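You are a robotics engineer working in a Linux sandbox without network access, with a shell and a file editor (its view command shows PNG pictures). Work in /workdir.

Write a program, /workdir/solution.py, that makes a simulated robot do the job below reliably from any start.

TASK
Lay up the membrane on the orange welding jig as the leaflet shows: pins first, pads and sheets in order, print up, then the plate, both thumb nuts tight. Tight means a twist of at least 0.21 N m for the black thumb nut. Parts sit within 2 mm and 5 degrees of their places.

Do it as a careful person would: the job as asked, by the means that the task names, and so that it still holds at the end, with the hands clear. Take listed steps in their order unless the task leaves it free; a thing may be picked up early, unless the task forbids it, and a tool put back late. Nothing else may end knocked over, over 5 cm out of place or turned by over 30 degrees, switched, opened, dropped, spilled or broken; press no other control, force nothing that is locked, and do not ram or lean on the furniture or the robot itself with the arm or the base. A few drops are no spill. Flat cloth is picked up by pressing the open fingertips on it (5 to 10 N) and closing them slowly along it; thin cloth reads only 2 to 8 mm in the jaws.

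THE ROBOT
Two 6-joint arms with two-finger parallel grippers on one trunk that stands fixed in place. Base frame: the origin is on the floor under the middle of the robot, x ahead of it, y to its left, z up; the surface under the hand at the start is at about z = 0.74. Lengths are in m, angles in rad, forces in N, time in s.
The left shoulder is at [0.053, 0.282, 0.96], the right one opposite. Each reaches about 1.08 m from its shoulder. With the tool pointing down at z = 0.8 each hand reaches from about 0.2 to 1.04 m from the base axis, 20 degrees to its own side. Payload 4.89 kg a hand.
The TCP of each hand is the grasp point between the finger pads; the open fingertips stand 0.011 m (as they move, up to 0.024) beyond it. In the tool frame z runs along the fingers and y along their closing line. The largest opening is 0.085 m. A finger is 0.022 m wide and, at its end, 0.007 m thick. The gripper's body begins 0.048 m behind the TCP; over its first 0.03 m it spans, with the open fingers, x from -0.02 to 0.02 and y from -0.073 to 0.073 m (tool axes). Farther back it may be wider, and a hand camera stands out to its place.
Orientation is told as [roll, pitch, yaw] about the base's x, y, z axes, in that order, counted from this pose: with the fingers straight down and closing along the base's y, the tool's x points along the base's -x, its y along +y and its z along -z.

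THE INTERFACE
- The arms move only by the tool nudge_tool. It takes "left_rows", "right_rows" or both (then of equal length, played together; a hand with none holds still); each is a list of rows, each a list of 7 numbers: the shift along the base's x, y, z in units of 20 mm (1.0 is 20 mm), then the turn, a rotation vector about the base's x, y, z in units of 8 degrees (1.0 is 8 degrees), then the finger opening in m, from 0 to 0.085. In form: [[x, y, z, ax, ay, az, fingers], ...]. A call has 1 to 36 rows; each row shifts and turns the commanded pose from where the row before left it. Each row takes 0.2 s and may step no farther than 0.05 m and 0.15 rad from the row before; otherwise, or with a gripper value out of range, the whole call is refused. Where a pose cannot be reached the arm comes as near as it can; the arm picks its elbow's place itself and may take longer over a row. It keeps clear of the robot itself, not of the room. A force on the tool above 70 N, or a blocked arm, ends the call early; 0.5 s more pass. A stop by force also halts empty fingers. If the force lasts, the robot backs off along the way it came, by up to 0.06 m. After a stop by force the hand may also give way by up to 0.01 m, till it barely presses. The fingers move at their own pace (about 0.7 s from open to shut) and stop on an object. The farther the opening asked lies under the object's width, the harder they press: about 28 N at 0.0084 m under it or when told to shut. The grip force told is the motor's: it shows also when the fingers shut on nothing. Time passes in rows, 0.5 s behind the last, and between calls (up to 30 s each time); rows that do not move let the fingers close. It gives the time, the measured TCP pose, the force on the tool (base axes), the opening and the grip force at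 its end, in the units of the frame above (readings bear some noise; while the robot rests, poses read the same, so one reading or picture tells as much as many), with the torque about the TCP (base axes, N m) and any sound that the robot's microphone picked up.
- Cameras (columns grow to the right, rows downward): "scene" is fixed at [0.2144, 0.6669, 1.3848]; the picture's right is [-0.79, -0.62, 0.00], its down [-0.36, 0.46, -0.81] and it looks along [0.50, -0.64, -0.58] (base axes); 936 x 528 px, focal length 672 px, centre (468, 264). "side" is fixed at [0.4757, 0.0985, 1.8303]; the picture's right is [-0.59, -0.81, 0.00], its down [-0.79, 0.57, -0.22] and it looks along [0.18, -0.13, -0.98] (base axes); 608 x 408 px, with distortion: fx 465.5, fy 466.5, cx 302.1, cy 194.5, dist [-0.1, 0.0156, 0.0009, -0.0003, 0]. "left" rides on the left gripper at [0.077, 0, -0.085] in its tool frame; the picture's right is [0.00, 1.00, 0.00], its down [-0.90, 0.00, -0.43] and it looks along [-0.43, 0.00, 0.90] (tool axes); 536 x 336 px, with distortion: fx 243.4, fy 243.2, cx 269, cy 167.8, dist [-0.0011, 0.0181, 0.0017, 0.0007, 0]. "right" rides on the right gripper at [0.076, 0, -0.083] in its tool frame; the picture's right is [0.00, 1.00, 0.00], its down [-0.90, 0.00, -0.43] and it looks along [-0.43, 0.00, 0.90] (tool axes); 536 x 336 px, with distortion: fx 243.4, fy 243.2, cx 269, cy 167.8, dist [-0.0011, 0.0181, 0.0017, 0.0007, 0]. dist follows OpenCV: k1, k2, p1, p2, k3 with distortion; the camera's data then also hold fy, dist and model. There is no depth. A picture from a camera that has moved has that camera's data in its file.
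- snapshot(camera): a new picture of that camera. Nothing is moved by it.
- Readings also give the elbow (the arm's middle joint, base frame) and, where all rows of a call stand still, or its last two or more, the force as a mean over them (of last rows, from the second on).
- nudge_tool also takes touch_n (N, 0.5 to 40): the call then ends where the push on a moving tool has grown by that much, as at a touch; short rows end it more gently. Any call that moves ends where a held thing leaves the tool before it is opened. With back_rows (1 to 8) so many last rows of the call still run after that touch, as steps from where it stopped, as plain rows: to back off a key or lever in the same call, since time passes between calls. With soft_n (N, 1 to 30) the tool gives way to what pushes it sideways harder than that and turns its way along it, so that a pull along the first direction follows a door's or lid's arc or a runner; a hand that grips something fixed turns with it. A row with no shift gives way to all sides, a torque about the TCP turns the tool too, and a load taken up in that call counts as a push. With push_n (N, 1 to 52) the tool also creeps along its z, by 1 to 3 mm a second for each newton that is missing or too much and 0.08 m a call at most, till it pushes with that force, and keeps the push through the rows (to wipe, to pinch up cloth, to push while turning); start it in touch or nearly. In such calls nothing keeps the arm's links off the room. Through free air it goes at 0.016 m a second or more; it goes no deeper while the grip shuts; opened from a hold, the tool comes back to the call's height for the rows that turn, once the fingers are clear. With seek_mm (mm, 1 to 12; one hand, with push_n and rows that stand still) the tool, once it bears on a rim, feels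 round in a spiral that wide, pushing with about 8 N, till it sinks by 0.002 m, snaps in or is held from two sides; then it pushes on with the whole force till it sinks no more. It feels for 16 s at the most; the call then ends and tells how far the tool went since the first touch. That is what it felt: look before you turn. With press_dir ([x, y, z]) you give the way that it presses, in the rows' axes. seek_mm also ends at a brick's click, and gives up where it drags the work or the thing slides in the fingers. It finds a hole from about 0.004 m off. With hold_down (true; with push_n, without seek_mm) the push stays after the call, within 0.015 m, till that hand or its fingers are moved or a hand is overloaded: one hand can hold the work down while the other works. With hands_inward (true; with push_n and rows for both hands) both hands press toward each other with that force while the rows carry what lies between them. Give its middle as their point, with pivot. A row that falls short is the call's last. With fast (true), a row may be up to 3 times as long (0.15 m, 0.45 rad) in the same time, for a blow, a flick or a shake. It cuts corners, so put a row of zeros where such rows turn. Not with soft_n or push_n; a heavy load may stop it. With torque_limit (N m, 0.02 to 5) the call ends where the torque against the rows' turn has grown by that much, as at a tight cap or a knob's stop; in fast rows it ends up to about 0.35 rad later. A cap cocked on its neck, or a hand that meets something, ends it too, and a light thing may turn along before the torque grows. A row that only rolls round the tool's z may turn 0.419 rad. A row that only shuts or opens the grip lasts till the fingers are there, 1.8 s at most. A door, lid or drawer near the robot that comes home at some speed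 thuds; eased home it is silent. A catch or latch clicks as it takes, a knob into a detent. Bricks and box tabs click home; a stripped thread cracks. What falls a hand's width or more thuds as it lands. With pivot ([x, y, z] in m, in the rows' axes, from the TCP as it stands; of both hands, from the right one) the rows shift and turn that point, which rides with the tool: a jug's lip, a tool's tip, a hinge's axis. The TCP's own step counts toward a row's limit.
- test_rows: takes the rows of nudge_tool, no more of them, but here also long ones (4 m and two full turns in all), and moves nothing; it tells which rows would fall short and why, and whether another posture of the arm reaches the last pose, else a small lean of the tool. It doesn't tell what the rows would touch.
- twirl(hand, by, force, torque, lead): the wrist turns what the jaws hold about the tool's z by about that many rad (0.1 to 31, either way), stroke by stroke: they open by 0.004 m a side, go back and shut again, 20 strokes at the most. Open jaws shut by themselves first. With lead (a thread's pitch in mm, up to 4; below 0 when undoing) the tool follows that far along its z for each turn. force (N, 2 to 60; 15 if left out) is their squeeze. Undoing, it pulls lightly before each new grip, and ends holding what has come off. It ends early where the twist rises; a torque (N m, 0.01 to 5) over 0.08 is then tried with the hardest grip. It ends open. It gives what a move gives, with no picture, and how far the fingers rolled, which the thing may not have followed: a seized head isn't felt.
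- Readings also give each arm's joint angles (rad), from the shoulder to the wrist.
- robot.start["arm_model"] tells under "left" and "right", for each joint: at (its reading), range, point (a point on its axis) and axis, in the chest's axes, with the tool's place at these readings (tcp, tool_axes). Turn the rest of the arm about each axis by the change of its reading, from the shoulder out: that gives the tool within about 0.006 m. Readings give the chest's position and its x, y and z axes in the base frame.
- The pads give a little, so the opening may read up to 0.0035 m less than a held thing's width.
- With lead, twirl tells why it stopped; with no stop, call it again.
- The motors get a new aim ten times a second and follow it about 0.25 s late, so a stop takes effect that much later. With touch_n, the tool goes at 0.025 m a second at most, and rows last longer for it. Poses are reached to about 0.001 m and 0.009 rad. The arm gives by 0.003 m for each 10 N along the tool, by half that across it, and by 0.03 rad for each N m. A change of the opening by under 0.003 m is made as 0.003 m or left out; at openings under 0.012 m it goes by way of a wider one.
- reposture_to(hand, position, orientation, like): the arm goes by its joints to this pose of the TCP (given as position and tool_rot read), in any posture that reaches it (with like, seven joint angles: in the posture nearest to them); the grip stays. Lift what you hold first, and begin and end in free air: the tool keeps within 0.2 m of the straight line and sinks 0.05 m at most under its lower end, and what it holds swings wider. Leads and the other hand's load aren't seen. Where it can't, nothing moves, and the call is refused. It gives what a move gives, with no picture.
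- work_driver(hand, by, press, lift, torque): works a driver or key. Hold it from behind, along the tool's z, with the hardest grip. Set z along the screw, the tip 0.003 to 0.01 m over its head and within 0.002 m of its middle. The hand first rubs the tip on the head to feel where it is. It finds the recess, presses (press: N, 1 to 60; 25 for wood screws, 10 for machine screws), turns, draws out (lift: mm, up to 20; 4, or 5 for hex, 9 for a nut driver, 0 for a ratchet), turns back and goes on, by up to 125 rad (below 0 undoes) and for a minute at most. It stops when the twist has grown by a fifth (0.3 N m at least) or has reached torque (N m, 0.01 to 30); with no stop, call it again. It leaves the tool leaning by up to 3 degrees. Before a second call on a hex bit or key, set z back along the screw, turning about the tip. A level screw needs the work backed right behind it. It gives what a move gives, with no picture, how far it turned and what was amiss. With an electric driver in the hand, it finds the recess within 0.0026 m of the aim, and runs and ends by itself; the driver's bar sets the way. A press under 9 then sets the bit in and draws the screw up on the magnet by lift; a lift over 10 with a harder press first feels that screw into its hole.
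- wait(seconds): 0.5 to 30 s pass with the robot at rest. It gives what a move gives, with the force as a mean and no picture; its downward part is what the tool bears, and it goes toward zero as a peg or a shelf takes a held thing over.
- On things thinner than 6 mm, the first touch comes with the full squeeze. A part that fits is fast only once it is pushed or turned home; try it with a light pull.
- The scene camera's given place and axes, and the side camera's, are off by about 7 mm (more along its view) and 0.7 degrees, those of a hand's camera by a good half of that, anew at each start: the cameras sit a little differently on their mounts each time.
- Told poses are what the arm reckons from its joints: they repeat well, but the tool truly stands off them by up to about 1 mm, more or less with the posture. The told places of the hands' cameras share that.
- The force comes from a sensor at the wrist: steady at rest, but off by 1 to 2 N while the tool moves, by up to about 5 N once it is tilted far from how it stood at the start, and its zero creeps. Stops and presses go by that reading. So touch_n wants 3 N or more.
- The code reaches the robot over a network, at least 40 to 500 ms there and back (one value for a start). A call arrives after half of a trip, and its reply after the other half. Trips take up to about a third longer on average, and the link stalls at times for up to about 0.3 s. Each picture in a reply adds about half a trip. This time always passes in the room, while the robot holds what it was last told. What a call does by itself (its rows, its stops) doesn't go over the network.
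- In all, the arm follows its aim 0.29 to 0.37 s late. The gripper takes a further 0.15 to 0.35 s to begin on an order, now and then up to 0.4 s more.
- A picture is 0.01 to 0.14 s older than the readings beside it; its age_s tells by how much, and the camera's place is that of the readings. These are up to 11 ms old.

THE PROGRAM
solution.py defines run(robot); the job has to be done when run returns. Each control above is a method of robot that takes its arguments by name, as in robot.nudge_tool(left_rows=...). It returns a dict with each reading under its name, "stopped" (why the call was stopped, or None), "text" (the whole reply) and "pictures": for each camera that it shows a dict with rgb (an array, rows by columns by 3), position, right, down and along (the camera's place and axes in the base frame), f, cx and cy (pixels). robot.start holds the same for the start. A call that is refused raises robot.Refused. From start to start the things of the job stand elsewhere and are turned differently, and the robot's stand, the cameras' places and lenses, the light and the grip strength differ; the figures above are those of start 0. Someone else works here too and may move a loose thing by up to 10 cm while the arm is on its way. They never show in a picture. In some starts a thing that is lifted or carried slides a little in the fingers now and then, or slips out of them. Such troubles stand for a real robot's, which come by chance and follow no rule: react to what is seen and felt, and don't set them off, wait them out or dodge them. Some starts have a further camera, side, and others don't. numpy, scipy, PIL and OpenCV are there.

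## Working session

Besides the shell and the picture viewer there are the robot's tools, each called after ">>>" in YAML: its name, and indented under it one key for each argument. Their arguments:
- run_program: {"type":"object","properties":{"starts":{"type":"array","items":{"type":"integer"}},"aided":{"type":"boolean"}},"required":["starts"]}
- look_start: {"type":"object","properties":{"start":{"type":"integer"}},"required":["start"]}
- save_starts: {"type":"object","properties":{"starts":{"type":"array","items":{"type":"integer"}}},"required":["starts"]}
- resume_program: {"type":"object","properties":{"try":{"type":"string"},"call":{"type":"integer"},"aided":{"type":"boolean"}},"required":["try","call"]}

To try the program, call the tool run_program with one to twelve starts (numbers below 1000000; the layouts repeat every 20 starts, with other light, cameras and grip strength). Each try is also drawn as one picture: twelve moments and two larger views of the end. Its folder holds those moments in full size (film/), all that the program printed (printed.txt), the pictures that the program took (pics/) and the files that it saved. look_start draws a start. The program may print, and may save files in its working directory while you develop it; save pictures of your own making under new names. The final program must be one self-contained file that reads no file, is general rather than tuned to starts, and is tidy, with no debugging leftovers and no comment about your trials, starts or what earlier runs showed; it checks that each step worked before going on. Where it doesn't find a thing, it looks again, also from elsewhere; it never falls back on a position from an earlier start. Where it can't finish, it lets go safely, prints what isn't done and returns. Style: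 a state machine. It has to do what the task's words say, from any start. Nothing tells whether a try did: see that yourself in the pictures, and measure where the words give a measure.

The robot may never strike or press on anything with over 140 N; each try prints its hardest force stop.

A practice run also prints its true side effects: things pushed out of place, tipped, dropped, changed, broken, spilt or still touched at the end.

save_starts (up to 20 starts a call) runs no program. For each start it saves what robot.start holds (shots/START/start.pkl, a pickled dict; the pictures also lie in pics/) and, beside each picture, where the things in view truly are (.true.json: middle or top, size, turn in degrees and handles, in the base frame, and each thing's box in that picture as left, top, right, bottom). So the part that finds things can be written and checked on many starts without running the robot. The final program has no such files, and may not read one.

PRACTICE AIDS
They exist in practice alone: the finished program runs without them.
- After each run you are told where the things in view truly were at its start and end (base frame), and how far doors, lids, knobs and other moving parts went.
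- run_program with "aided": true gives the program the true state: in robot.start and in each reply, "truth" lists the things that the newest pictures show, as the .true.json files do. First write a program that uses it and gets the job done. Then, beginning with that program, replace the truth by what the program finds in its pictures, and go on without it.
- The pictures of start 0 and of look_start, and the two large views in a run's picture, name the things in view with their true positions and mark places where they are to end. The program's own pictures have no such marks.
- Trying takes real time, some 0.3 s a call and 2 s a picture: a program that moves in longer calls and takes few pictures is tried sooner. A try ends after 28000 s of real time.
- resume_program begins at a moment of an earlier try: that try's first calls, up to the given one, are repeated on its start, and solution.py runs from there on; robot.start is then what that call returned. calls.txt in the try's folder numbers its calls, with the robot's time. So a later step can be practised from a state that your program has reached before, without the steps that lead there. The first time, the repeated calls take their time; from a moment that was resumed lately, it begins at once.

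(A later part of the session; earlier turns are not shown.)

```bash
cd /workdir; cat dev/src/a_head.py dev/src/b_view.py dev/src/c_fit.py
```

```text
"""Lay up the membrane stack on the welding jig.

A state machine (class Job) finds the jig, calibrates both hand cameras on it, surveys the
bench and then works through the leaflet: three pins, pad, green, yellow, white and blue
sheet, pad, plate and two thumb nuts.  Lengths are in m, angles in rad, forces in N.
"""
from copy import copy
from dataclasses import dataclass

import cv2
import numpy as np
from scipy import ndimage
from scipy.spatial.transform import Rotation

BENCH = 0.74                        # height of the bench as told; refined by touch

# The jig, in its own frame: origin on the bench under its middle, y along the bed.
BASE_SIZE = (0.110, 0.290, 0.012)
BED_SIZE = (0.044, 0.250, 0.028)
BUSHINGS = ((0.0, -0.082), (0.012, 0.082), (-0.012, 0.082))
STUDS = ((0.0, 0.108), (0.0, -0.108))
STUD_SIZE = (0.008, 0.008, 0.059)
SCREWS = ((0.045, 0.135), (-0.045, 0.135), (0.045, -0.135), (-0.045, -0.135))
SCREW_RADIUS = 0.0037
LABEL = (-0.040, 0.0164, 0.121)     # its middle's x, its width and its length
PIN_SEAT = 0.016                    # height of a seated pin's foot

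# The parts. Each has its origin in the middle of its underside and lies as it will on the jig.
SIZES = {'pin': (0.010, 0.010, 0.029), 'nut': (0.030, 0.030, 0.017),
         'pad': (0.050, 0.250, 0.003), 'plate': (0.050, 0.250, 0.008),
         'green': (0.050, 0.250, 0.001), 'yellow': (0.050, 0.250, 0.001),
         'white': (0.050, 0.250, 0.001), 'blue': (0.050, 0.250, 0.001)}
LEAFLET = ('pin', 'pin', 'pin', 'pad', 'green', 'yellow', 'white', 'blue', 'pad', 'plate', 'nut', 'nut')
LAYERS = ('pad', 'green', 'yellow', 'blue', 'white', 'plate')
PIN_TIP_RADIUS, PIN_TAPER, BORE_RADIUS = 0.003, 0.010, 0.004
PIN_HOLE_RADIUS, STUD_HOLE_RADIUS = 0.0056, 0.0052

# What else stands on the bench.
RACK_HEIGHT, RACK_BARS, RACK_OVERHANG = 0.028, (-0.075, 0.0, 0.075), 0.042
HOLDER_SIZE = (0.030, 0.126, 0.010)
BOARD_SIZE, BOARD_SLOPE = (0.330, 0.420, 0.004), 0.95       # the leaflet's sloping board

# Colours as log(red / green) and log(blue / green).
HUES = {'mat': (-0.42, -0.18), 'grey': (0.0, -0.02), 'jig': (0.60, -0.33), 'pad': (0.80, -0.20),
        'green': (-0.83, -0.30), 'yellow': (0.15, -0.94), 'blue': (-0.65, 0.55)}

UP = np.array([0.0, 0.0, 1.0])
FINGERS_DOWN = np.diag([-1.0, 1.0, -1.0])
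WIDE_OPEN, FINGER_WIDTH = 0.085, 0.022


class Trouble(Exception):
    """A step did not work."""


# ---------------------------------------------------------------- geometry

def turn(vector):
    return Rotation.from_rotvec(vector).as_matrix()


def turn_vector(matrix):
    return Rotation.from_matrix(matrix).as_rotvec()


def unit(vector):
    return vector / np.linalg.norm(vector, axis=-1, keepdims=True)


def wrap(angle, period=2 * np.pi):
    return (angle + period / 2) % period - period / 2


class Pose:
    """A place p and axes R; calling it maps points from its own frame."""

    def __init__(self, p=(0, 0, 0), R=None):
        self.p = np.array(p, float)
        self.R = np.eye(3) if R is None else R

    @classmethod
    def flat(cls, x, y, z, yaw=0.0):
        return cls((x, y, z), turn(yaw * UP))

    def __call__(self, points):
        return np.asarray(points, float) @ self.R.T + self.p

    def __mul__(self, other):
        return Pose(self(other.p), self.R @ other.R)

    def inverse(self):
        return Pose(-self.R.T @ self.p, self.R.T)

    def shifted(self, shift):
        return Pose(self.p + shift, self.R)

    def nudged(self, step):
        """Shifted by step[:3] and turned by step[3:], both in its own axes."""
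        return self * Pose(step[:3], turn(step[3:6]))

    def toward(self, other, share):
        return Pose(self.p + share * (other.p - self.p), self.R @ turn(share * turn_vector(self.R.T @ other.R)))

    def near(self, other, distance, angle):
        return np.linalg.norm(other.p - self.p) < distance and np.linalg.norm(turn_vector(self.R.T @ other.R)) < angle

    @property
    def yaw(self):
        return np.arctan2(-self.R[0, 1], self.R[1, 1])

    @property
    def tilt(self):
        return np.arccos(np.clip(self.R[2, 2], -1, 1))


def tool_axes(yaw, lean=(0.0, 0.0)):
    """Fingers down, turned by yaw, then leaned by a level rotation vector."""
    return turn([lean[0], lean[1], 0.0]) @ turn(yaw * UP) @ FINGERS_DOWN


def split_axes(R):
    """The inverse of tool_axes: [yaw, lean x, lean y]."""
    axis = np.cross(-UP, R[:, 2])
    sine = np.linalg.norm(axis)
    lean = axis * (np.arctan2(sine, -R[2, 2]) / sine) if sine > 1e-9 else np.zeros(3)
    return np.array([Pose(R=turn(-lean) @ R).yaw, lean[0], lean[1]])


def corners(x, y, z):
    return np.array([(a, b, c) for a in x for b in y for c in z], float)


@dataclass(eq=False)
class Box:
    """A box that stands on the origin of its pose: a part, or something to keep clear of."""
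    kind: str
    pose: Pose
    size: tuple = None
    placed: bool = False

    def __post_init__(self):
        self.size = np.array(SIZES[self.kind] if self.size is None else self.size, float)

    @property
    def middle(self):
        return self.pose(self.size * UP / 2)

    @property
    def lying(self):
        return self.pose.tilt > np.pi / 4

    def corners(self, margin=0.0):
        x, y, z = self.size / (2, 2, 1) + margin
        return self.pose(corners((-x, x), (-y, y), (0.0, z)))

    def covers(self, points, margin=0.0):
        """Whether points lie over it."""
        outline = self.pose.inverse()(np.asarray(points) * (1, 1, 0) + self.middle * UP)
        return np.all(abs(outline - self.size * UP / 2) < self.size / 2 + margin, -1)


def fingertip(opening):
    """How far the fingertips stand beyond the TCP."""
    return np.interp(opening, [0.01, 0.02, 0.03, 0.05, 0.066, 0.085],
                     [0.0243, 0.0241, 0.0237, 0.0211, 0.0172, 0.011])


def hand_pieces(opening):
    """The gripper as convex pieces in the tool frame, each given by 8 corners."""
    tip, y = fingertip(opening), opening / 2

    def piece(near, far):
        return np.vstack([corners((-x, x), ys, (z,)) for x, ys, z in (near, far)])

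    finger = [piece((0.011, (y, y + 0.007), tip), (0.011, (y, y + 0.008), tip - 0.038)),
              piece((0.008, (y, y + 0.011), tip - 0.007), (0.008, (y, y + 0.018), tip - 0.036)),
              piece((0.015, (y + 0.002, y + 0.018), tip - 0.036),
                    (0.020, (0.6 * y, y + 0.036), tip - 0.062)),
              piece((0.020, (0.6 * y, y + 0.036), tip - 0.062), (0.020, (0.0, 0.070), -0.078))]
    palm = piece((0.020, (-0.03, 0.03), -0.048), (0.038, (-0.04, 0.04), -0.078))
    return np.array(finger + [p * (1, -1, 1) for p in finger] + [palm])


UPPER_HAND = np.array([corners((0.030, 0.100), (-0.030, 0.030), (-0.125, -0.066)),      # the camera
                       corners((-0.045, 0.045), (-0.050, 0.050), (-0.140, -0.078)),
                       corners((-0.060, 0.060), (-0.060, 0.060), (-0.300, -0.140))])


def hand_solids(tool, opening):
    return tool(np.vstack([hand_pieces(opening), UPPER_HAND]))


def gaps(solids, axes, boxes):
    """For each box, at least how far it is from convex solids whose edges run near these axes."""
    own = np.array([box.pose.R.T for box in boxes])
    crossed = np.cross(own[:, :, None], axes.T).reshape(-1, 9, 3)
    lines = unit(np.concatenate([own, np.broadcast_to(axes.T, own.shape), crossed + 1e-6 * UP], 1))
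    middle = np.einsum('blk,bk->bl', lines, [box.middle for box in boxes])
    half = np.einsum('blk,bk->bl', abs(lines @ own.transpose(0, 2, 1)), [box.size / 2 for box in boxes])
    along = (solids @ lines.reshape(-1, 3).T).reshape(*solids.shape[:2], *middle.shape) - middle
    return (np.maximum(along.min(1), -along.max(1)) - half).max(2).min(0)


# ---------------------------------------------------------------- pictures

class View:
    """A picture from a hand camera, with the correction of that camera's mounting."""

    def __init__(self, picture, tool, opening, mounting):
        self.rgb = picture['rgb'].astype(np.float32)
        u, _, vt = np.linalg.svd(np.array([picture[k] for k in ('right', 'down', 'along')]).T)
        self.told = Pose(picture['position'], u @ vt)
        self.focal = np.array([picture['f'], picture.get('fy', picture['f'])])
        self.centre = np.array([picture['cx'], picture['cy']])
        self.dist = np.array(picture.get('dist', np.zeros(5)), float)
        self.tool, self.opening = tool, opening
        self.remount(mounting)

    def remount(self, mounting):
        self.camera = self.told.nudged(mounting)
        self.clear = np.zeros(self.rgb.shape[:2], np.float32)
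        self.clear[3:-1, 1:-1] = 1
        for piece in hand_pieces(self.opening):
            self.cover(self.clear, self.tool(piece))
        self.clear = cv2.erode(self.clear, np.ones((5, 5), np.uint8))

    def nudged(self, change):
        other = copy(self)
        other.camera = self.camera.nudged(change)
        return other

    def without(self, boxes):
        """The same view, blind wherever one of the boxes shows."""
        other = copy(self)
        other.clear = self.clear.copy()
        for box in boxes:
            self.cover(other.clear, box.corners(0.001))
        return other

    def project(self, points):
        q = (np.asarray(points, float) - self.camera.p) @ self.camera.R
        depth = np.maximum(q[..., 2], 1e-3)
        x, y = np.clip(q[..., 0] / depth, -9, 9), np.clip(q[..., 1] / depth, -9, 9)
        r2 = np.minimum(x * x + y * y, 2.0)
        k1, k2, p1, p2, k3 = self.dist
        gain = 1 + r2 * (k1 + r2 * (k2 + r2 * k3))
        return self.centre + self.focal * np.stack(
            [x * gain + 2 * p1 * x * y + p2 * (r2 + 2 * x * x),
             y * gain + 2 * p2 * x * y + p1 * (r2 + 2 * y * y)], -1)

    def shows(self, point):
        sight = point - self.camera.p
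        steep = np.hypot(*sight[:2]) < -sight[2]
        return steep and self.sample(self.clear, self.project([[point]]))[0, 0] > 0.99

    def cover(self, mask, points):
        """Strike a convex solid, as far as it is in front of the camera, out of a mask."""
        between = (points + np.linspace(0, 1, 12)[:, None, None, None] * (points[:, None] - points)).reshape(-1, 3)
        q = (between - self.camera.p) @ self.camera.R
        between = between[np.hypot(q[:, 0], q[:, 1]) < 4 * q[:, 2]]
        if len(between):
            cv2.fillConvexPoly(mask, cv2.convexHull(np.round(self.project(between)).astype(np.int32)), 0)

    @staticmethod
    def sample(image, pixels):
        """Values of an image at a two-dimensional array of pixel places."""
        pixels = pixels.astype(np.float32)
        return cv2.remap(image, pixels[..., 0], pixels[..., 1], cv2.INTER_LINEAR)


# ---------------------------------------------------------------- fitting outlines to pictures
# An outline is an array of rows [point, tangent]; seen from above, its inside lies on the left.

def ring(x, y, z, radius, count=14):
    angle = np.arange(count) * 2 * np.pi / count
    c, s, zero = np.cos(angle), np.sin(angle), np.zeros(count)
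    return np.stack([x + radius * c, y + radius * s, z + zero, -s, c, zero], -1)


def rectangle(x, y, z, width, length, step=0.004):
    rows = []
    for tx, ty in ((0, 1), (-1, 0), (0, -1), (1, 0)):
        half = (length if ty else width) / 2 - 0.003
        for along in np.linspace(-half, half, int(2 * half / step) + 2):
            rows.append([x + ty * width / 2 + tx * along, y - tx * length / 2 + ty * along, z, tx, ty, 0])
    return np.array(rows)


def hole(outline):
    return outline * (1, 1, 1, -1, -1, -1)


def sharp_edges(outline, eye, depth):
    """Those top edges of a solid that show no side face, of this depth, to the eye."""
    sight = eye - outline[:, :3]
    return outline[depth * np.sum(sight * np.cross(outline[:, 3:], UP), 1) < 0.0004 * sight[:, 2]]


def trace(view, away, outline, pose, reach):
    """Look for an edge within reach pixels of each point of an outline.

    The image away grows across the edge; with three channels, it is about zero inside.
    """
    at = view.project(pose(outline[:, :3]))
    along = unit(view.project(pose(outline[:, :3] + 1e-4 * outline[:, 3:])) - at + 1e-9)
    out = along[:, ::-1] * (-1, 1)
    steps = np.arange(-reach - 2, reach + 2.1, 0.5)
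    lines = at[:, None] + steps[:, None] * out[:, None]
    profile = sum(view.sample(away, lines + k * along[:, None]) for k in (-1, 0, 1)) / 3
    rise = ndimage.gaussian_filter1d(profile, 1.5, axis=1, order=1, mode='nearest')
    if away.ndim == 3:
        beyond = np.minimum(np.arange(len(steps)) + 4, len(steps) - 1)
        rise = np.sum(rise * unit(profile[:, beyond] + 1e-3), -1)
    nearness = (abs(steps) <= reach) / (1 + 0.5 * (steps / reach) ** 2)
    best = np.clip(np.argmax(rise * nearness, 1), 1, len(steps) - 2)
    before, peak, after = (rise[np.arange(len(best)), best + k] for k in (-1, 0, 1))
    offset = steps[best] + np.clip((before - after) / np.minimum(before + after - 2 * peak, -1e-9), -2, 2) / 4
    seen = view.sample(view.clear, lines).min(1) > 0.99
    strength = np.where(seen & (peak > 0.9 * np.maximum(before, after)), np.clip(peak / 4 - 0.2, 0, 1), 0)
    return at + offset[:, None] * out, out, strength, seen


@dataclass
class Fit:
    pose: Pose
    mounting: np.ndarray        # what the cameras have to be nudged by
    share: float                # how much of the outline in view lies on an edge
    count: int                  # how many of its points do


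def fit_outline(sights, pose, spread, mounting_spread=(0,) * 6, reaches=(5, 3, 2, 2), bleed=0.05):
    """Fit a pose to sights: each is a view, an image as trace takes it, and an outline.

    The spreads tell how far the pose (in its own axes) and the cameras may be off, and bleed by
    how many pixels all edges may seem grown or shrunk.
    """
    spread = np.r_[spread, mounting_spread, bleed]
    free = np.flatnonzero(spread)
    change = np.zeros(13)

    def misses(change):
        moved = pose.nudged(change[:6])
        return change[12] + np.concatenate([
            np.sum((view.nudged(change[6:12]).project(moved(outline[:, :3])) - place) * out, 1)
            for (view, _, outline), (place, out, _, _) in zip(sights, edges)])

    for reach in reaches:
        edges = [trace(view.nudged(change[6:12]), away, outline, pose.nudged(change[:6]), reach)
                 for view, away, outline in sights]
        strength = np.concatenate([edge[2] for edge in edges])
        start, miss = change.copy(), misses(change)
        slopes = np.array([(misses(change + 1e-3 * spread * np.eye(13)[k]) - miss) * 1e3 for k in free])
        for scale in reach * np.array([1, 0.7, 0.5, 0.35, 0.3, 0.3]):
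            left = miss + (change - start)[free] / spread[free] @ slopes
            weighted = slopes * strength / (1 + (left / scale) ** 2) ** 2
            pull = weighted @ left + change[free] / spread[free]
            change[free] -= np.linalg.solve(weighted @ slopes.T + np.eye(len(free)), pull) * spread[free]
    good = int(np.sum((abs(misses(change)) < 0.8) & (strength > 0.2)))
    seen = sum(edge[3].sum() for edge in edges)
    return Fit(pose.nudged(change[:6]), change[6:12], good / max(seen, 1), good)
```

```bash
cd /workdir; cat dev/src/d_find.py dev/src/e_bench.py
```

```text
# ---------------------------------------------------------------- finding things

def colour_evidence(rgb, name):
    """From -1 to 1: whether the hue is nearer to this one than to any other."""
    log = np.log(rgb + 4)
    red, blue = log[..., 0] - log[..., 1], log[..., 2] - log[..., 1]
    kin = ('jig', 'pad') if name in ('jig', 'pad') else (name,)
    distance = {key: np.hypot(red - hue[0], blue - hue[1]) for key, hue in HUES.items()}
    own = np.min([distance.pop(key) for key in kin], 0)
    return np.clip((np.min(list(distance.values()), 0) - own) / 0.2, -1, 1)


def light_evidence(rgb):
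    return np.minimum(colour_evidence(rgb, 'grey'), np.clip((rgb[..., 0] - 80) / 20, -1, 1))


def layer_evidence(rgb, kind):
    if kind in ('white', 'plate'):
        return light_evidence(rgb)
    if kind == 'green':     # in glare its hue comes close to the mat's
        return np.maximum(colour_evidence(rgb, kind), np.clip((rgb[..., 1] - rgb[..., 0] - 65) / 15, -1, 1))
    return colour_evidence(rgb, kind)


def dark_evidence(rgb):
    return np.minimum(colour_evidence(rgb, 'grey'), np.clip((130 - rgb[..., 0]) / 30, -1, 1))


def within(x, y, width, length):
    return (abs(x) < width / 2) & (abs(y) < length / 2)


def framed(x, y, width, length, margin):
    """A pattern that asks for evidence inside a rectangle and for none around it."""
    return 2.0 * within(x, y, width, length) - within(x, y, width + 2 * margin, length + 2 * margin)


class Chart:
    """A level grid over an area (middle and half sides) on which views are merged and searched."""

    def __init__(self, area, z, cell):
        self.cell = cell
        axes = [middle + np.arange(-half, half, cell) for middle, half in zip(*area)]
        self.points = np.stack(np.meshgrid(*axes, [z], indexing='ij'), -1)[:, :, 0]

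    def merge(self, views, measure):
        """The mean of measure(rgb) over the views, near ones first, and how many see each cell."""
        total, weights, count = np.zeros((3, *self.points.shape[:2]), np.float32)
        for view in views:
            sight = self.points - view.camera.p
            near = np.hypot(sight[..., 0], sight[..., 1]) < -1.6 * sight[..., 2]
            if near.any():
                part = ndimage.find_objects(near.astype(int))[0]
                pixels = view.project(self.points[part])
                seen = near[part] & (view.sample(view.clear, pixels) > 0.99)
                weight = seen / np.sum(sight[part] ** 2, -1) ** 2
                rgb = np.where(seen[..., None], view.sample(view.rgb, pixels), np.float32(255))
                total[part] += weight * measure(rgb)
                weights[part] += weight
                count[part] += seen
        return total / np.maximum(weights, 1e-6), count

    def search(self, evidence, pattern, size, yaws, least, allowed=True):
        """Poses at which the evidence matches pattern(x, y), the best first, each with its score."""
        steps = np.arange(-int(size / self.cell), int(size / self.cell) + 1) * self.cell
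        x, y = np.meshgrid(steps, steps, indexing='ij')
        best, angle = np.zeros((2, *evidence.shape), np.float32)
        for yaw in yaws:
            c, s = np.cos(yaw), np.sin(yaw)
            kernel = pattern(c * x + s * y, c * y - s * x).astype(np.float32)
            for side in (kernel > 0, kernel < 0):
                kernel[side] /= 2 * abs(kernel[side].sum())
            score = cv2.filter2D(evidence, -1, kernel, borderType=cv2.BORDER_CONSTANT) * allowed
            angle[score > best] = yaw
            best = np.maximum(best, score)
        while best.max() > least:
            cell = np.unravel_index(np.argmax(best), best.shape)
            yield Pose.flat(*self.points[cell], angle[cell]), best[cell]
            best[np.linalg.norm(self.points - self.points[cell], axis=-1) < min(size, 0.04)] = 0

    def outside(self, boxes, margin=0.0):
        covered = np.zeros(self.points.shape[:2], np.uint8)
        for box in boxes:
            cells = (box.corners(margin) - self.points[0, 0])[:, 1::-1] / self.cell
            cv2.fillConvexPoly(covered, cv2.convexHull(np.round(cells).astype(np.int32)), 1)
        return covered == 0


ALL_ROUND = np.radians(np.arange(-180, 180, 4))


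def find_jig(views, area, bench):
    def pattern(x, y):
        return framed(x, y, *BASE_SIZE[:2], 0.016) - 4.0 * within(x - LABEL[0], y, *LABEL[1:])

    chart = Chart(area, bench + BASE_SIZE[2], 0.003)
    evidence, _ = chart.merge(views, lambda rgb: colour_evidence(rgb, 'jig'))
    for pose, _ in chart.search(evidence, pattern, 0.18, ALL_ROUND, 0.5):
        return pose.shifted(-BASE_SIZE[2] * UP)
    return None


def fit_jig(views, pose):
    """The jig's pose together with the mounting of the camera that took the views."""
    top = BASE_SIZE[2]
    marks = [hole(rectangle(LABEL[0], 0, top, *LABEL[1:]))]
    marks += [hole(ring(x, y, top + 0.0005, SCREW_RADIUS, 10)) for x, y in SCREWS]
    edges = rectangle(0, 0, top, *BASE_SIZE[:2])
    sights = [(view, view.rgb[..., 1] - view.rgb[..., 0],
               np.vstack([sharp_edges(edges, pose.inverse()(view.camera.p), top), *marks])) for view in views]
    return fit_outline(sights, pose, (0.01, 0.01, 0, 0, 0, 0.05), (0.004,) * 3 + (0.01,) * 3,
                       reaches=(20, 14, 8, 4, 2, 2))


def find_holder(views, area, bench):
    chart = Chart(area, bench + HOLDER_SIZE[2], 0.0015)
    evidence, _ = chart.merge(views, dark_evidence)
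    yaws = np.radians(np.arange(-90, 90, 2))
    for pose, _ in chart.search(evidence, lambda x, y: framed(x, y, *HOLDER_SIZE[:2], 0.008), 0.08, yaws, 0.5):
        return [Box('holder', pose.shifted(-HOLDER_SIZE[2] * UP), HOLDER_SIZE)]
    return []


def find_leaflet(views, area, bench):
    """The leaflet's board, found by its foot, with its stand and the wall behind it."""
    width = BOARD_SIZE[1]

    def pattern(x, y):
        ends = within(x - 0.004, abs(y) - width / 2 - 0.015, 0.016, 0.030)
        return 1.0 * within(x - 0.006, y, 0.012, width) - within(x + 0.005, y, 0.010, width) - 4.0 * ends

    chart = Chart(area, bench + 0.002, 0.002)
    evidence, _ = chart.merge(views, light_evidence)
    for foot, _ in chart.search(evidence, pattern, 0.25, np.radians(np.arange(-30, 30, 0.75)), 0.55):
        slope = foot * Pose(R=turn((0, -BOARD_SLOPE, 0)))
        return [Box('leaflet', slope * Pose((BOARD_SIZE[0] / 2, 0, -BOARD_SIZE[2])), BOARD_SIZE),
                Box('leaflet', foot * Pose((0.145, 0, 0)), (0.10, width, 0.13)),
                Box('wall', Pose(foot.p + (0.26, 0, 0)), (0.10, 2.0, 1.0))]
    return []


def layer_outline(kind):
    width, length, top = SIZES[kind]
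    holes = [ring(x, y, top, PIN_HOLE_RADIUS) for x, y in BUSHINGS]
    holes += [ring(x, y, top, STUD_HOLE_RADIUS) for x, y in STUDS]
    return np.vstack([rectangle(0, 0, top, width, length), hole(np.vstack(holes))])


def fit_layer(views, kind, pose, spread, reaches=(5, 3, 2, 2)):
    """Fit a sheet, a pad or the plate by where its own colour ends."""
    width, length, top = SIZES[kind]
    plain = pose([[(x, y, top) for x in (-0.018, -0.012, 0.012, 0.018) for y in np.arange(-0.12, 0.121, 0.005)
                   if kind in ('pad', 'plate') or abs(y) > 0.09]])
    sights, colours = [], []
    for view in views:
        pixels = view.project(plain)
        colours.append(view.sample(view.rgb, pixels)[view.sample(view.clear, pixels) > 0.99])
    for view, own in zip(views, colours):
        if len(own) > 8:
            outline = sharp_edges(layer_outline(kind), pose.inverse()(view.camera.p), top)
            sights.append((view, view.rgb - np.median(own, 0), outline))
    return fit_outline(sights, pose, spread, reaches=reaches, bleed=0.3) if sights else Fit(pose, None, 0.0, 0)


def fit_held_layer(view, kind, grip):
    """Fit a layer in the jaws, which may have slid or tipped from where the grip had it."""
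    best, most = None, -np.inf
    for tip in np.arange(-0.3, 0.31, 0.05):
        for slide in np.arange(-0.009, 0.0091, 0.003):
            for sink in (-0.004, 0.0, 0.004):
                pose = view.tool.nudged((slide, 0, sink, 0, tip, 0)) * grip.inverse()
                fit = fit_layer([view], kind, pose, (0.001, 0.002, 0.002, 0.025, 0.01, 0.01), (4, 2, 2))
                change = grip * view.tool.inverse() * fit.pose
                score = fit.count - 100 * change.tilt - 500 * np.linalg.norm(change.p)
                if score > most:
                    best, most = fit, score
    return best


def shows_on_top(view, kind, under, pose):
    """Whether the plain ends of a layer at this pose have its colour rather than that of the one under it."""
    pixels = view.project(pose([[(x, y, 0) for x in (-0.018, -0.012, 0.012, 0.018) for y in (-0.12, -0.1, 0.1, 0.12)]]))
    log = np.log(view.sample(view.rgb, pixels)[view.sample(view.clear, pixels) > 0.99] + 4)
    own, other = (np.linalg.norm(log[:, ::2] - log[:, 1:2] - HUES.get(name, HUES['grey']), axis=1) for name in (kind, under))
    return np.sum(own < other) > max(3, 0.7 * len(log))


def find_layers(views, area, bench, kind, known):
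    """Layers of one kind, other than the known things."""
    width, length, thickness = SIZES[kind]

    def pattern(x, y):
        holes = sum(np.hypot(x - a, y - b) < 0.005 for a, b in BUSHINGS + STUDS)
        printed = within(x, y, width - 0.008, 0.145) & (kind not in ('pad', 'plate'))
        return framed(x, y, width, length, 0.008) - 4.0 * holes - printed

    rest = bench + (0.0 if kind == 'plate' else RACK_HEIGHT)
    chart = Chart(area, rest + thickness, 0.002)
    evidence, _ = chart.merge(views, lambda rgb: layer_evidence(rgb, kind))
    found = []
    for pose, _ in chart.search(evidence, pattern, 0.14, ALL_ROUND, 0.45, chart.outside(known, -0.005)):
        spread = (0.004, 0.004, 0.004, 0.01, 0.002, 0.04)
        fits = [fit_layer(views, kind, pose.nudged((0, 0, -thickness, 0, 0, end)), spread, (8, 5, 3, 2, 2))
                for end in (0, np.pi)]
        fit = max(fits, key=lambda fit: fit.count)
        new = all(not other.covers(fit.pose.p) for other in found)
        if new and fit.share > 0.5 and fit.count > 40 and abs(fit.pose.p[2] - rest) < 0.006:
            found.append(Box(kind, fit.pose))
    return found


def greenness(rgb):
    return (rgb[..., 1] - rgb[..., 0]) / (rgb[..., 1] + rgb[..., 0] + 6)


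def fit_nut(views, pose, spread, reaches=(5, 3, 2, 2)):
    """Fit a nut by its rim and its dark bore."""
    radius, height = SIZES['nut'][0] / 2, SIZES['nut'][2]
    top = pose(ring(0, 0, height, 0.6 * radius)[None, :, :3])
    sights = []
    for view in views:
        rim = sharp_edges(ring(0, 0, height, radius - 0.0005, 36), pose.inverse()(view.camera.p), 0.003)
        own = np.median(view.sample(view.rgb, view.project(top)), 1)
        sights += [(view, (view.rgb - own) * 150 / (own.mean() + 20), rim),
                   (view, 60 * np.log(view.rgb.mean(-1) + 6), ring(0, 0, height, BORE_RADIUS))]
    return fit_outline(sights, pose, spread, reaches=reaches, bleed=0.2)


def find_nuts(views, area, bench, known):
    """Nuts show as grey discs on the mat."""
    radius, height = SIZES['nut'][0] / 2, SIZES['nut'][2]

    def pattern(x, y):
        r = np.hypot(x, y)
        return 1.0 * (r < radius - 0.002) - (abs(r - radius - 0.007) < 0.004)

    chart = Chart(area, bench + height, 0.0015)
    views = [view.without(known) for view in views]
    evidence, _ = chart.merge(views, lambda rgb: np.clip(1 - 12 * greenness(rgb), -1, 1))
    found = []
    for pose, score in chart.search(evidence, pattern, 0.03, [0.0], 0.4):
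        fit = fit_nut(views, pose.shifted(-height * UP), (0.003, 0.003, 0.001, 0, 0, 0))
        if score + fit.share > 0.95 and fit.count > 12:
            found.append(Box('nut', fit.pose))
    return found


def slender(rgb, cell):
    """From 0 to 2: how much redder than its surroundings a thing no wider than a pin is."""
    red = cv2.GaussianBlur(np.log(rgb[..., 0] + 8), None, 0.001 / cell)
    disc = cv2.getStructuringElement(cv2.MORPH_ELLIPSE, (int(0.012 / cell) | 1,) * 2)
    return np.minimum(5 * cv2.morphologyEx(red, cv2.MORPH_TOPHAT, disc), 2)


def fit_pin(views, pose, spread, reaches=(4, 2)):
    """Fit a standing pin by the flat of its tip."""
    tip = ring(0, 0, SIZES['pin'][2], PIN_TIP_RADIUS)
    for reach in reaches:
        middle = pose(tip[None, :, :3] * (0.3, 0.3, 1))
        sights = [(view, view.rgb - view.sample(view.rgb, view.project(middle)).mean(1), tip) for view in views]
        fit = fit_outline(sights, pose, spread, reaches=(reach, 2), bleed=0.2)
        pose = fit.pose
    return fit


def find_standing_pins(views, area, bench, known):
    """Pins mirror the mat, but all views show a light spot at the height of their tips."""
    length = SIZES['pin'][2]

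    def pattern(x, y):
        r = np.hypot(x, y)
        return 1.0 * (r < PIN_TIP_RADIUS) - (abs(r - 0.008) < 0.002)

    chart = Chart(area, bench + length + 0.001, 0.001)
    evidence, count = chart.merge(views, lambda rgb: slender(rgb, chart.cell))
    found = []
    for pose, score in chart.search(evidence, pattern, 0.012, [0.0], 0.45, chart.outside(known, 0.004) & (count > 1)):
        fit = fit_pin(views, pose.shifted(-length * UP), (0.002, 0.002, 0.002, 0, 0, 0))
        if score + fit.share > 1.12:
            found.append(Box('pin', fit.pose))
    return found


def find_lying_pins(views, area, bench, known):
    width, _, length = SIZES['pin']

    def pattern(x, y):
        around = 1.0 * within(x, y, length + 0.011, 0.020) - within(x, y, length + 0.003, 0.012)
        return within(x, y, length - 0.003, 0.005) - around

    views = [view.without(known) for view in views]
    chart = Chart(area, bench + 0.7 * width, 0.001)
    evidence, _ = chart.merge(views, lambda rgb: slender(rgb, chart.cell))
    found = []
    for pose, _ in chart.search(evidence, pattern, 0.024, np.radians(np.arange(0, 180, 7.5)), 0.62):
        found.append(Box('pin', fit_lying_pin(views, pose.shifted(-0.2 * width * UP))))
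    return found


def fit_lying_pin(views, middle):
    """The pose of a pin that lies along the x axis of middle, with its tip at the narrower end."""
    width, _, length = SIZES['pin']

    def pattern(x, y):
        half = np.interp(x, (length / 2 - PIN_TAPER, length / 2), (width / 2, PIN_TIP_RADIUS - 0.0005))
        return 2.0 * ((abs(x) < length / 2) & (abs(y) < half)) - within(x, y, length + 0.006, width + 0.006)

    chart = Chart((middle.p[:2], (0.025, 0.025)), middle.p[2], 0.0004)
    evidence, _ = chart.merge(views, lambda rgb: np.clip(2 - 16 * greenness(rgb), -1, 1))
    yaws = middle.yaw + np.radians(np.r_[-10:11:2, 170:191:2])
    near = np.linalg.norm(chart.points - middle.p, axis=-1) < 0.004
    for middle, _ in chart.search(evidence, pattern, 0.02, yaws, 0.0, near):
        break
    return middle * Pose((-length / 2, 0, 0), turn((0, np.pi / 2, 0)))


class Bench:
    """What is known of the bench: the fixed things and the parts, each as a Box."""

    def __init__(self, jig):
        self.jig, self.height = jig, jig.p[2]
        self.fixed = [Box('jig', jig, BASE_SIZE), Box('jig', jig, BED_SIZE)]
        self.fixed += [Box('stud', jig * Pose((x, y, 0)), STUD_SIZE) for x, y in STUDS]
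        self.parts = []
        self.whole = (jig.p[:2] + (0.075, 0), (0.345, 0.44))

    def boxes(self, *but):
        """Everything but these boxes and kinds."""
        return [box for box in self.fixed + self.parts if box not in but and box.kind not in but]

    def of_kind(self, kind):
        return [box for box in self.fixed + self.parts if box.kind == kind and not box.placed]

    def survey(self, views):
        """Find anew everything that is not on the jig yet."""
        if not self.of_kind('leaflet'):
            self.fixed += find_leaflet(views, self.whole, self.height)
        if not self.of_kind('holder'):
            self.fixed += find_holder(views, (self.jig.p[:2], (0.25, 0.25)), self.height)
        placed = [part.kind for part in self.parts if part.placed]
        for kind in LAYERS:
            if placed.count(kind) < LEAFLET.count(kind):
                self.refresh(views, self.whole, kind)
        if not placed:
            self.add_racks()
        for kind in ('nut', 'pin'):
            if placed.count(kind) < LEAFLET.count(kind):
                self.refresh(views, self.whole, kind)

    def add_racks(self):
        """A rack stands under each row of sheets: three bars on two low rails."""
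        self.fixed = [box for box in self.fixed if box.kind != 'rack']
        left = [part for part in self.parts if part.kind in LAYERS and part.kind != 'plate']
        while left:
            row = [part for part in left if abs(left[0].pose.inverse()(part.pose.p)[1]) < 0.1]
            left = [part for part in left if part not in row]
            middle = np.mean([part.pose.p for part in row], 0)
            frame = Pose.flat(*middle[:2], self.height, row[0].pose.yaw)
            half = max(abs(frame.inverse()(part.pose.p)[0]) for part in row) + RACK_OVERHANG
            self.fixed += [Box('rack', frame * Pose((0, y, 0)), (2 * half, 0.015, RACK_HEIGHT)) for y in RACK_BARS]
            self.fixed += [Box('rack', frame * Pose((x * (half - 0.008), 0, 0)), (0.017, 0.16, 0.005)) for x in (-1, 1)]

    def refresh(self, views, area, kind):
        """Replace the loose parts of a kind by those that the views show in an area."""
        old = self.of_kind(kind)
        known = self.boxes(*old)
        if kind == 'pin':
            found = find_standing_pins(views, area, self.height, self.boxes('holder', *old))
            found += find_lying_pins(views, area, self.height, known + found)
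        elif kind == 'nut':
            found = find_nuts(views, area, self.height, known)
        else:
            found = find_layers(views, area, self.height, kind, [box for box in known if box.kind != 'rack'])
        for part in old:
            inside = np.all(abs(part.middle[:2] - area[0]) < np.subtract(area[1], 0.015))
            seen = sum(view.shows(part.middle) for view in views) > 1
            if inside and seen or any(np.linalg.norm(new.middle - part.middle) < 0.012 for new in found):
                self.parts.remove(part)
        self.parts += found

    def seats(self, kind):
        """The free places for a part of this kind, as points in the jig's frame."""
        placed = [part for part in self.parts if part.placed]
        stack = BED_SIZE[2] + sum(part.size[2] for part in placed if part.kind in LAYERS)
        if kind in LAYERS:
            return [np.array([0, 0, stack])]
        points = [np.r_[xy, PIN_SEAT] for xy in BUSHINGS] if kind == 'pin' else [np.r_[xy, stack] for xy in STUDS]
        return [point for point in points
                if not any(part.kind == kind and part.covers(self.jig(point)) for part in placed)]

    def spots(self, part):
        """Free places on the bench in front of the jig, where either hand gets at a part."""
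        points = [self.jig.p + (x, y, 0) for x in (-0.13, -0.16, -0.11, -0.19) for y in (0, 0.04, -0.04, 0.08, -0.08)]
        boxes = self.boxes(part)
        room = [min(gaps(Box(part.kind, Pose(point)).corners()[None], np.eye(3), boxes).min(), 0.05) for point in points]
        return [points[k] for k in np.argsort(-np.round(room, 2), kind='stable')[:5] if room[k] > 0.008]
```

```bash
cd /workdir; cat dev/src/f_arm.py dev/src/g_plan.py
```

```text
# ---------------------------------------------------------------- the arms

class Link:
    """Calls the robot and keeps its latest readings."""

    def __init__(self, robot):
        self.robot = robot
        self.reply = robot.start

    def call(self, control, **arguments):
        try:
            reply = getattr(self.robot, control)(**arguments)
        except self.robot.Refused as refusal:
            raise Trouble(f'{control} was refused: {refusal}')
        if 'time_s' in reply:
            self.reply = reply
        return reply


class Arm:
    """One arm: its readings, its reach, its moves and its camera."""

    def __init__(self, link, name):
        self.link, self.name = link, name
        self.side = 1 if name == 'left' else -1
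        self.opening = min(self.width, WIDE_OPEN)
        self.aim = self.pose            # the commanded pose, from which the next rows count
        self.mounting = np.zeros(6)
        self.jig = None                 # the jig's pose as this arm reckons it
        start = link.robot.start
        model = start['arm_model'][name]
        point, across = np.array(model['point']), np.array(model['axis'][1])
        in_plane = point - np.outer(point @ across, across)
        self.shoulder = np.array(start['chest position']) + point[0]
        self.stretch = sum(np.linalg.norm(in_plane[a] - in_plane[b]) for a, b in ((3, 1), (4, 3)))
        self.offset = (point[6] - point[0]) @ across
        self.hand = (model['tcp'] - point[5]) @ model['tool_axes'][2]
        self.wrist = np.sqrt(np.sum((model['tcp'] - point[5]) ** 2) - self.hand ** 2)

    def reading(self, what):
        return np.array(self.link.reply[f'{self.name}_{what}'], float)

    @property
    def pose(self):
        R = Rotation.from_euler('xyz', self.reading('tool_rot')).as_matrix() @ FINGERS_DOWN
        return Pose(self.reading('position'), R)

    @property
    def width(self):
        return float(self.reading('gripper_width'))

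    def posture(self, tool):
        """With the tool at this pose: the reach to spare, the arm's heading and the wrist's roll."""
        wrist = tool.p - self.hand * tool.R[:, 2] - self.shoulder
        radius = max(np.hypot(*wrist[:2]), abs(self.offset) + 1e-3)
        heading = np.arctan2(wrist[1], wrist[0]) - np.arcsin(self.offset / radius)
        across = np.array([-np.sin(heading), np.cos(heading), 0.0])
        ahead = unit(np.cross(tool.R[:, 2], across))
        spare = self.stretch - np.linalg.norm(wrist - self.offset * across - self.wrist * ahead)
        return spare, heading, np.arctan2(-ahead @ tool.R[:, 1], -ahead @ tool.R[:, 0])

    def reaches(self, tool):
        spare, _, roll = self.posture(tool)
        return spare > 0.013 and abs(roll) < 2.9

    def leaning_out(self, tool, pivot):
        """The pose, leaned about a point by as much as it takes to reach it."""
        axis = np.cross(unit((pivot - self.shoulder) * (1, 1, 0)), UP)
        for lean in np.arange(0, 0.9, 0.05):
            leaned = Pose(pivot, turn(lean * axis)) * tool.shifted(-pivot)
            if self.posture(leaned)[0] > 0.014:
                break
        return leaned

    def path(self, poses, step):
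        """Poses from one to the next in straight lines, with the wrist inside its range."""
        path = [poses[0]]
        for start, goal in zip(poses, poses[1:]):
            a, b = split_axes(start.R), split_axes(goal.R)
            for angles, pose in ((a, start), (b, goal)):
                heading = self.posture(pose)[1]
                angles[0] = heading + wrap(angles[0] - heading)
            turning = abs(b[0] - a[0]) + np.linalg.norm(b[1:] - a[1:])
            count = int(np.ceil(max(np.linalg.norm(goal.p - start.p) / step, turning / 0.145) - 1e-4))
            for share in np.arange(1, count + 1) / max(count, 1):
                angles = a + share * (b - a)
                path.append(Pose(start.p + share * (goal.p - start.p), tool_axes(angles[0], angles[1:])))
        return path

    def call(self, control, aim=None, **arguments):
        """Make a call that moves this arm, and follow where its commanded pose has got to."""
        reply = self.link.call(control, **arguments)
        arrived = aim and not reply['stopped'] and aim.near(self.pose, 0.0018, 0.012)
        self.aim = aim.toward(self.pose, 0.3) if arrived else self.pose
        return reply

    def move(self, *poses, opening=None, step=0.04, rest=1, **options):
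        """Go through poses and rest for some rows; returns why it was stopped, or None."""
        if opening is not None:
            self.opening = float(np.clip(opening, 0.0, WIDE_OPEN))
        path = self.path([self.aim, *poses], step)
        path += [path[-1]] * rest
        for first in range(0, len(path) - 1, 36):
            part = path[first:first + 37]
            rows = [[*((b.p - a.p) / 0.02).tolist(),
                     *(turn_vector(b.R @ a.R.T) / np.radians(8)).tolist(), self.opening]
                    for a, b in zip(part, part[1:])]
            stopped = self.call('nudge_tool', part[-1], **{f'{self.name}_rows': rows}, **options)['stopped']
            if stopped:
                return stopped
        return None

    def go(self, *poses, **options):
        """A move through free air."""
        stopped = self.move(*poses, **options)
        if stopped or not self.pose.near(poses[-1], 0.008, 0.05):
            raise Trouble(f'the {self.name} arm was {stopped or "unable to reach its aim"}')

    def settle(self, goal):
        """Go to a pose nearby, as exactly as the steps of the joints allow."""
        for _ in range(4):
            if self.pose.near(goal, 0.0007, 0.006):
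                break
            self.go(goal)

    def lower(self, z, touch=4.0):
        """Go straight down to a height, or to a touch; returns how far above that height it ended."""
        self.move(self.aim.shifted((z - self.aim.p[2]) * UP), step=0.003, touch_n=touch)
        return self.pose.p[2] - z

    def jaws(self, opening):
        self.move(opening=opening, rest=3)

    def look(self, opening=None):
        """A picture, blind where the fingers are, or where they would be at this opening."""
        picture = self.link.call('snapshot', camera=self.name)['pictures'][self.name]
        return View(picture, self.pose, opening or self.width, self.mounting)


# ---------------------------------------------------------------- planning a grip

@dataclass
class Hold:
    """How a kind of part is held. Heights count from its underside."""
    openings: tuple     # to come down with, the roomiest first
    squeeze: float      # the opening asked for to hold it
    contact: float      # height of the middle of the contact
    tips: float         # height of the fingertips
    leaning_tips: float = None


HOLDS = {'pin': Hold((0.024, 0.016), 0.004, 0.019, 0.015, 0.011),
         'nut': Hold((0.045, 0.038), 0.024, 0.012, 0.005, 0.002),
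         'plate': Hold((0.064, 0.058), 0.040, 0.006, 0.002, 0.0015)}
SHEET_HOLD = Hold((0.064, 0.058), 0.048, 0.0, -0.008)
LYING_PIN_TIPS = 0.0012
STAND_UP_LEAN = 0.96        # a lying pin is taken at this lean, and stood up at the rest of a right angle
LEANS = (0.2, 0.35, 0.5, 0.65, 0.8, 0.9)
YAWS = np.radians(np.arange(0, 360, 10))
TRAVEL_HEIGHT = 0.072       # of the lowest point of the hand and its load


def hold_of(part):
    return HOLDS.get(part.kind, SHEET_HOLD)


def pinch(width, contact, tips, lean=0.0):
    """A tool that shuts along x on a contact over the origin. Its camera is toward y, and uppermost."""
    R = turn((lean, 0, 0)) @ tool_axes(-np.pi / 2)
    rise, slope = contact - tips, max(np.tan(lean), 1e-6)
    chord = (-rise * slope, min(rise / slope, FINGER_WIDTH / np.cos(lean) - rise * slope))
    lowest_corner = np.array([0, -np.mean(chord), tips])
    return Pose(lowest_corner + FINGER_WIDTH / 2 * R[:, 0] - fingertip(width) * R[:, 2], R)


@dataclass
class Plan:
    arm: Arm
    part: Box
    start: Pose         # of the part, turned so that the jaws shut along its x axis
    grip: Pose          # the tool in the part's frame
    opening: float
    cost: float
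    goal: Pose = None
    final: bool = False     # whether the goal is the part's place on the jig


class Planner:
    """Chooses the arm, the grip and the goal for a part."""

    def __init__(self, bench, arms):
        self.bench, self.arms = bench, arms

    def aloft(self, tool, load=None):
        """The pose, raised until the hand and its load (a Box in the tool's frame, which may sag) clear the studs."""
        points = hand_solids(tool, 0.02).reshape(-1, 3)
        if load is not None:
            points = np.vstack([points, tool(load.corners()) - 0.08 * load.size[1] * UP])
        return tool.shifted(max(self.bench.height + TRAVEL_HEIGHT - points[:, 2].min(), 0) * UP)

    def cost(self, arm, tool, opening, boxes):
        """How awkward it is to come straight down to a pose; infinite if that cannot be done."""
        if not (arm.reaches(tool) and arm.reaches(self.aloft(tool).shifted(0.01 * UP))):
            return np.inf
        solids = hand_solids(tool, opening)
        near = [box for box in boxes if np.linalg.norm(box.middle - tool.p) < 0.2 + max(box.size)]
        room = gaps(np.vstack([solids + rise * UP for rise in (0, 0.03, 0.06)]), tool.R, near) if near else np.ones(1)
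        if room.min() < 0.0005 or solids[..., 2].min() < self.bench.height + 0.0005:
            return np.inf
        wanted = np.array([0.03 if box.kind in ('leaflet', 'wall') else 0.01 for box in near])
        spare, _, roll = arm.posture(tool)
        return (np.sum(np.maximum(1 - room / wanted, 0) ** 2) + 0.03 * abs(roll) ** 2
                + 0.3 * max(1 - spare / 0.08, 0) + 0.3 * (np.pi - tool.tilt))

    def grips(self, part, leans):
        """Pairs of the part's pose and a tool pose in its frame, each with a penalty."""
        hold, width = hold_of(part), part.size[0]
        if part.lying:
            foot, axis = part.pose.p, part.pose.R[:, 2]
            for lean in leans:
                for end in (0, np.pi) if lean < STAND_UP_LEAN else (0,):
                    along = 0.018 if lean == STAND_UP_LEAN else 0.012
                    frame = Pose.flat(*(foot + along * axis - width / 2 * UP), np.arctan2(axis[0], -axis[1]) + end)
                    yield part.pose, part.pose.inverse() * frame * pinch(width, width / 2, LYING_PIN_TIPS, lean), 0.0
            return
        for lean in leans:
            grip = pinch(width, hold.contact, hold.leaning_tips if lean else hold.tips, lean)
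            if part.kind == 'plate':
                for end in (0, np.pi):
                    for cant in (0.0, -0.04, 0.04, -0.07, 0.07) if lean else (0.0,):
                        canted = Pose((0, 0, abs(cant) * width / 2), turn((0, cant, 0))) * grip
                        yield part.pose, Pose.flat(0, 0, 0, end) * canted, 8 * abs(cant)
            elif part.kind in LAYERS:
                for end in (0, np.pi):
                    for rank, offset in enumerate((0.030, 0.042, 0.018, 0.0)):
                        yield part.pose, Pose.flat(0, 0, 0, end) * grip.shifted((0, offset, 0)), 0.1 * rank
            else:
                for yaw in YAWS:
                    yield Pose.flat(*part.pose.p, yaw), grip, 0.0

    def stages(self, part):
        """Leans to try, goals for an arm and whether they are final; the most direct way first."""
        bench = self.bench
        yaws = [0.0] if part.kind in LAYERS else YAWS

        def seats(arm):
            return [arm.jig * Pose.flat(*seat, yaw) for seat in bench.seats(part.kind) for yaw in yaws]

        def spots(_):
            return [Pose.flat(*spot, yaw) for spot in bench.spots(part) for yaw in yaws[::2]]

        def crosswise(_):
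            return [Pose.flat(*spot + part.size[0] / 2 * UP, yaw) * Pose(R=turn((0, np.pi / 2, 0)))
                    for spot in bench.spots(part) for yaw in (-np.pi / 2, np.pi / 2)]

        if part.lying:
            return [((STAND_UP_LEAN,), spots, False), ((0.0, *LEANS), crosswise, False)]
        if part.kind in HOLDS:
            return [((0.0,), seats, True), ((0.0, *LEANS), spots, False)]
        return [((0.0,), seats, True)]

    def best_goal(self, plan, goals, final):
        """Give a plan the least awkward of these goals; returns whether there is one."""
        boxes = self.bench.boxes(plan.part, *(LAYERS if final else ()))
        opening = hold_of(plan.part).openings[-1]
        costs = [self.cost(plan.arm, goal * plan.grip, opening, boxes) for goal in goals]
        if not costs or min(costs) == np.inf:
            return False
        plan.goal, plan.final = goals[np.argmin(costs)], final
        plan.cost += min(costs)
        return True

    def plan(self, part, arms=None):
        boxes = self.bench.boxes(part)
        for stage, (leans, goals, final) in enumerate(self.stages(part)):
            plans = []
            for arm in arms or self.arms:
                picks = [Plan(arm, part, start, grip, opening,
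                              10 * stage + penalty + 0.3 * rank + self.cost(arm, start * grip, opening, boxes))
                         for start, grip, penalty in self.grips(part, leans)
                         for rank, opening in enumerate(hold_of(part).openings)]
                picks = sorted((pick for pick in picks if pick.cost < np.inf), key=lambda pick: pick.cost)
                places = goals(arm) if picks else []
                plans += next(([pick] for pick in picks[:8] if self.best_goal(pick, places, final)), [])
            if plans:
                return min(plans, key=lambda plan: plan.cost)
        return None
```

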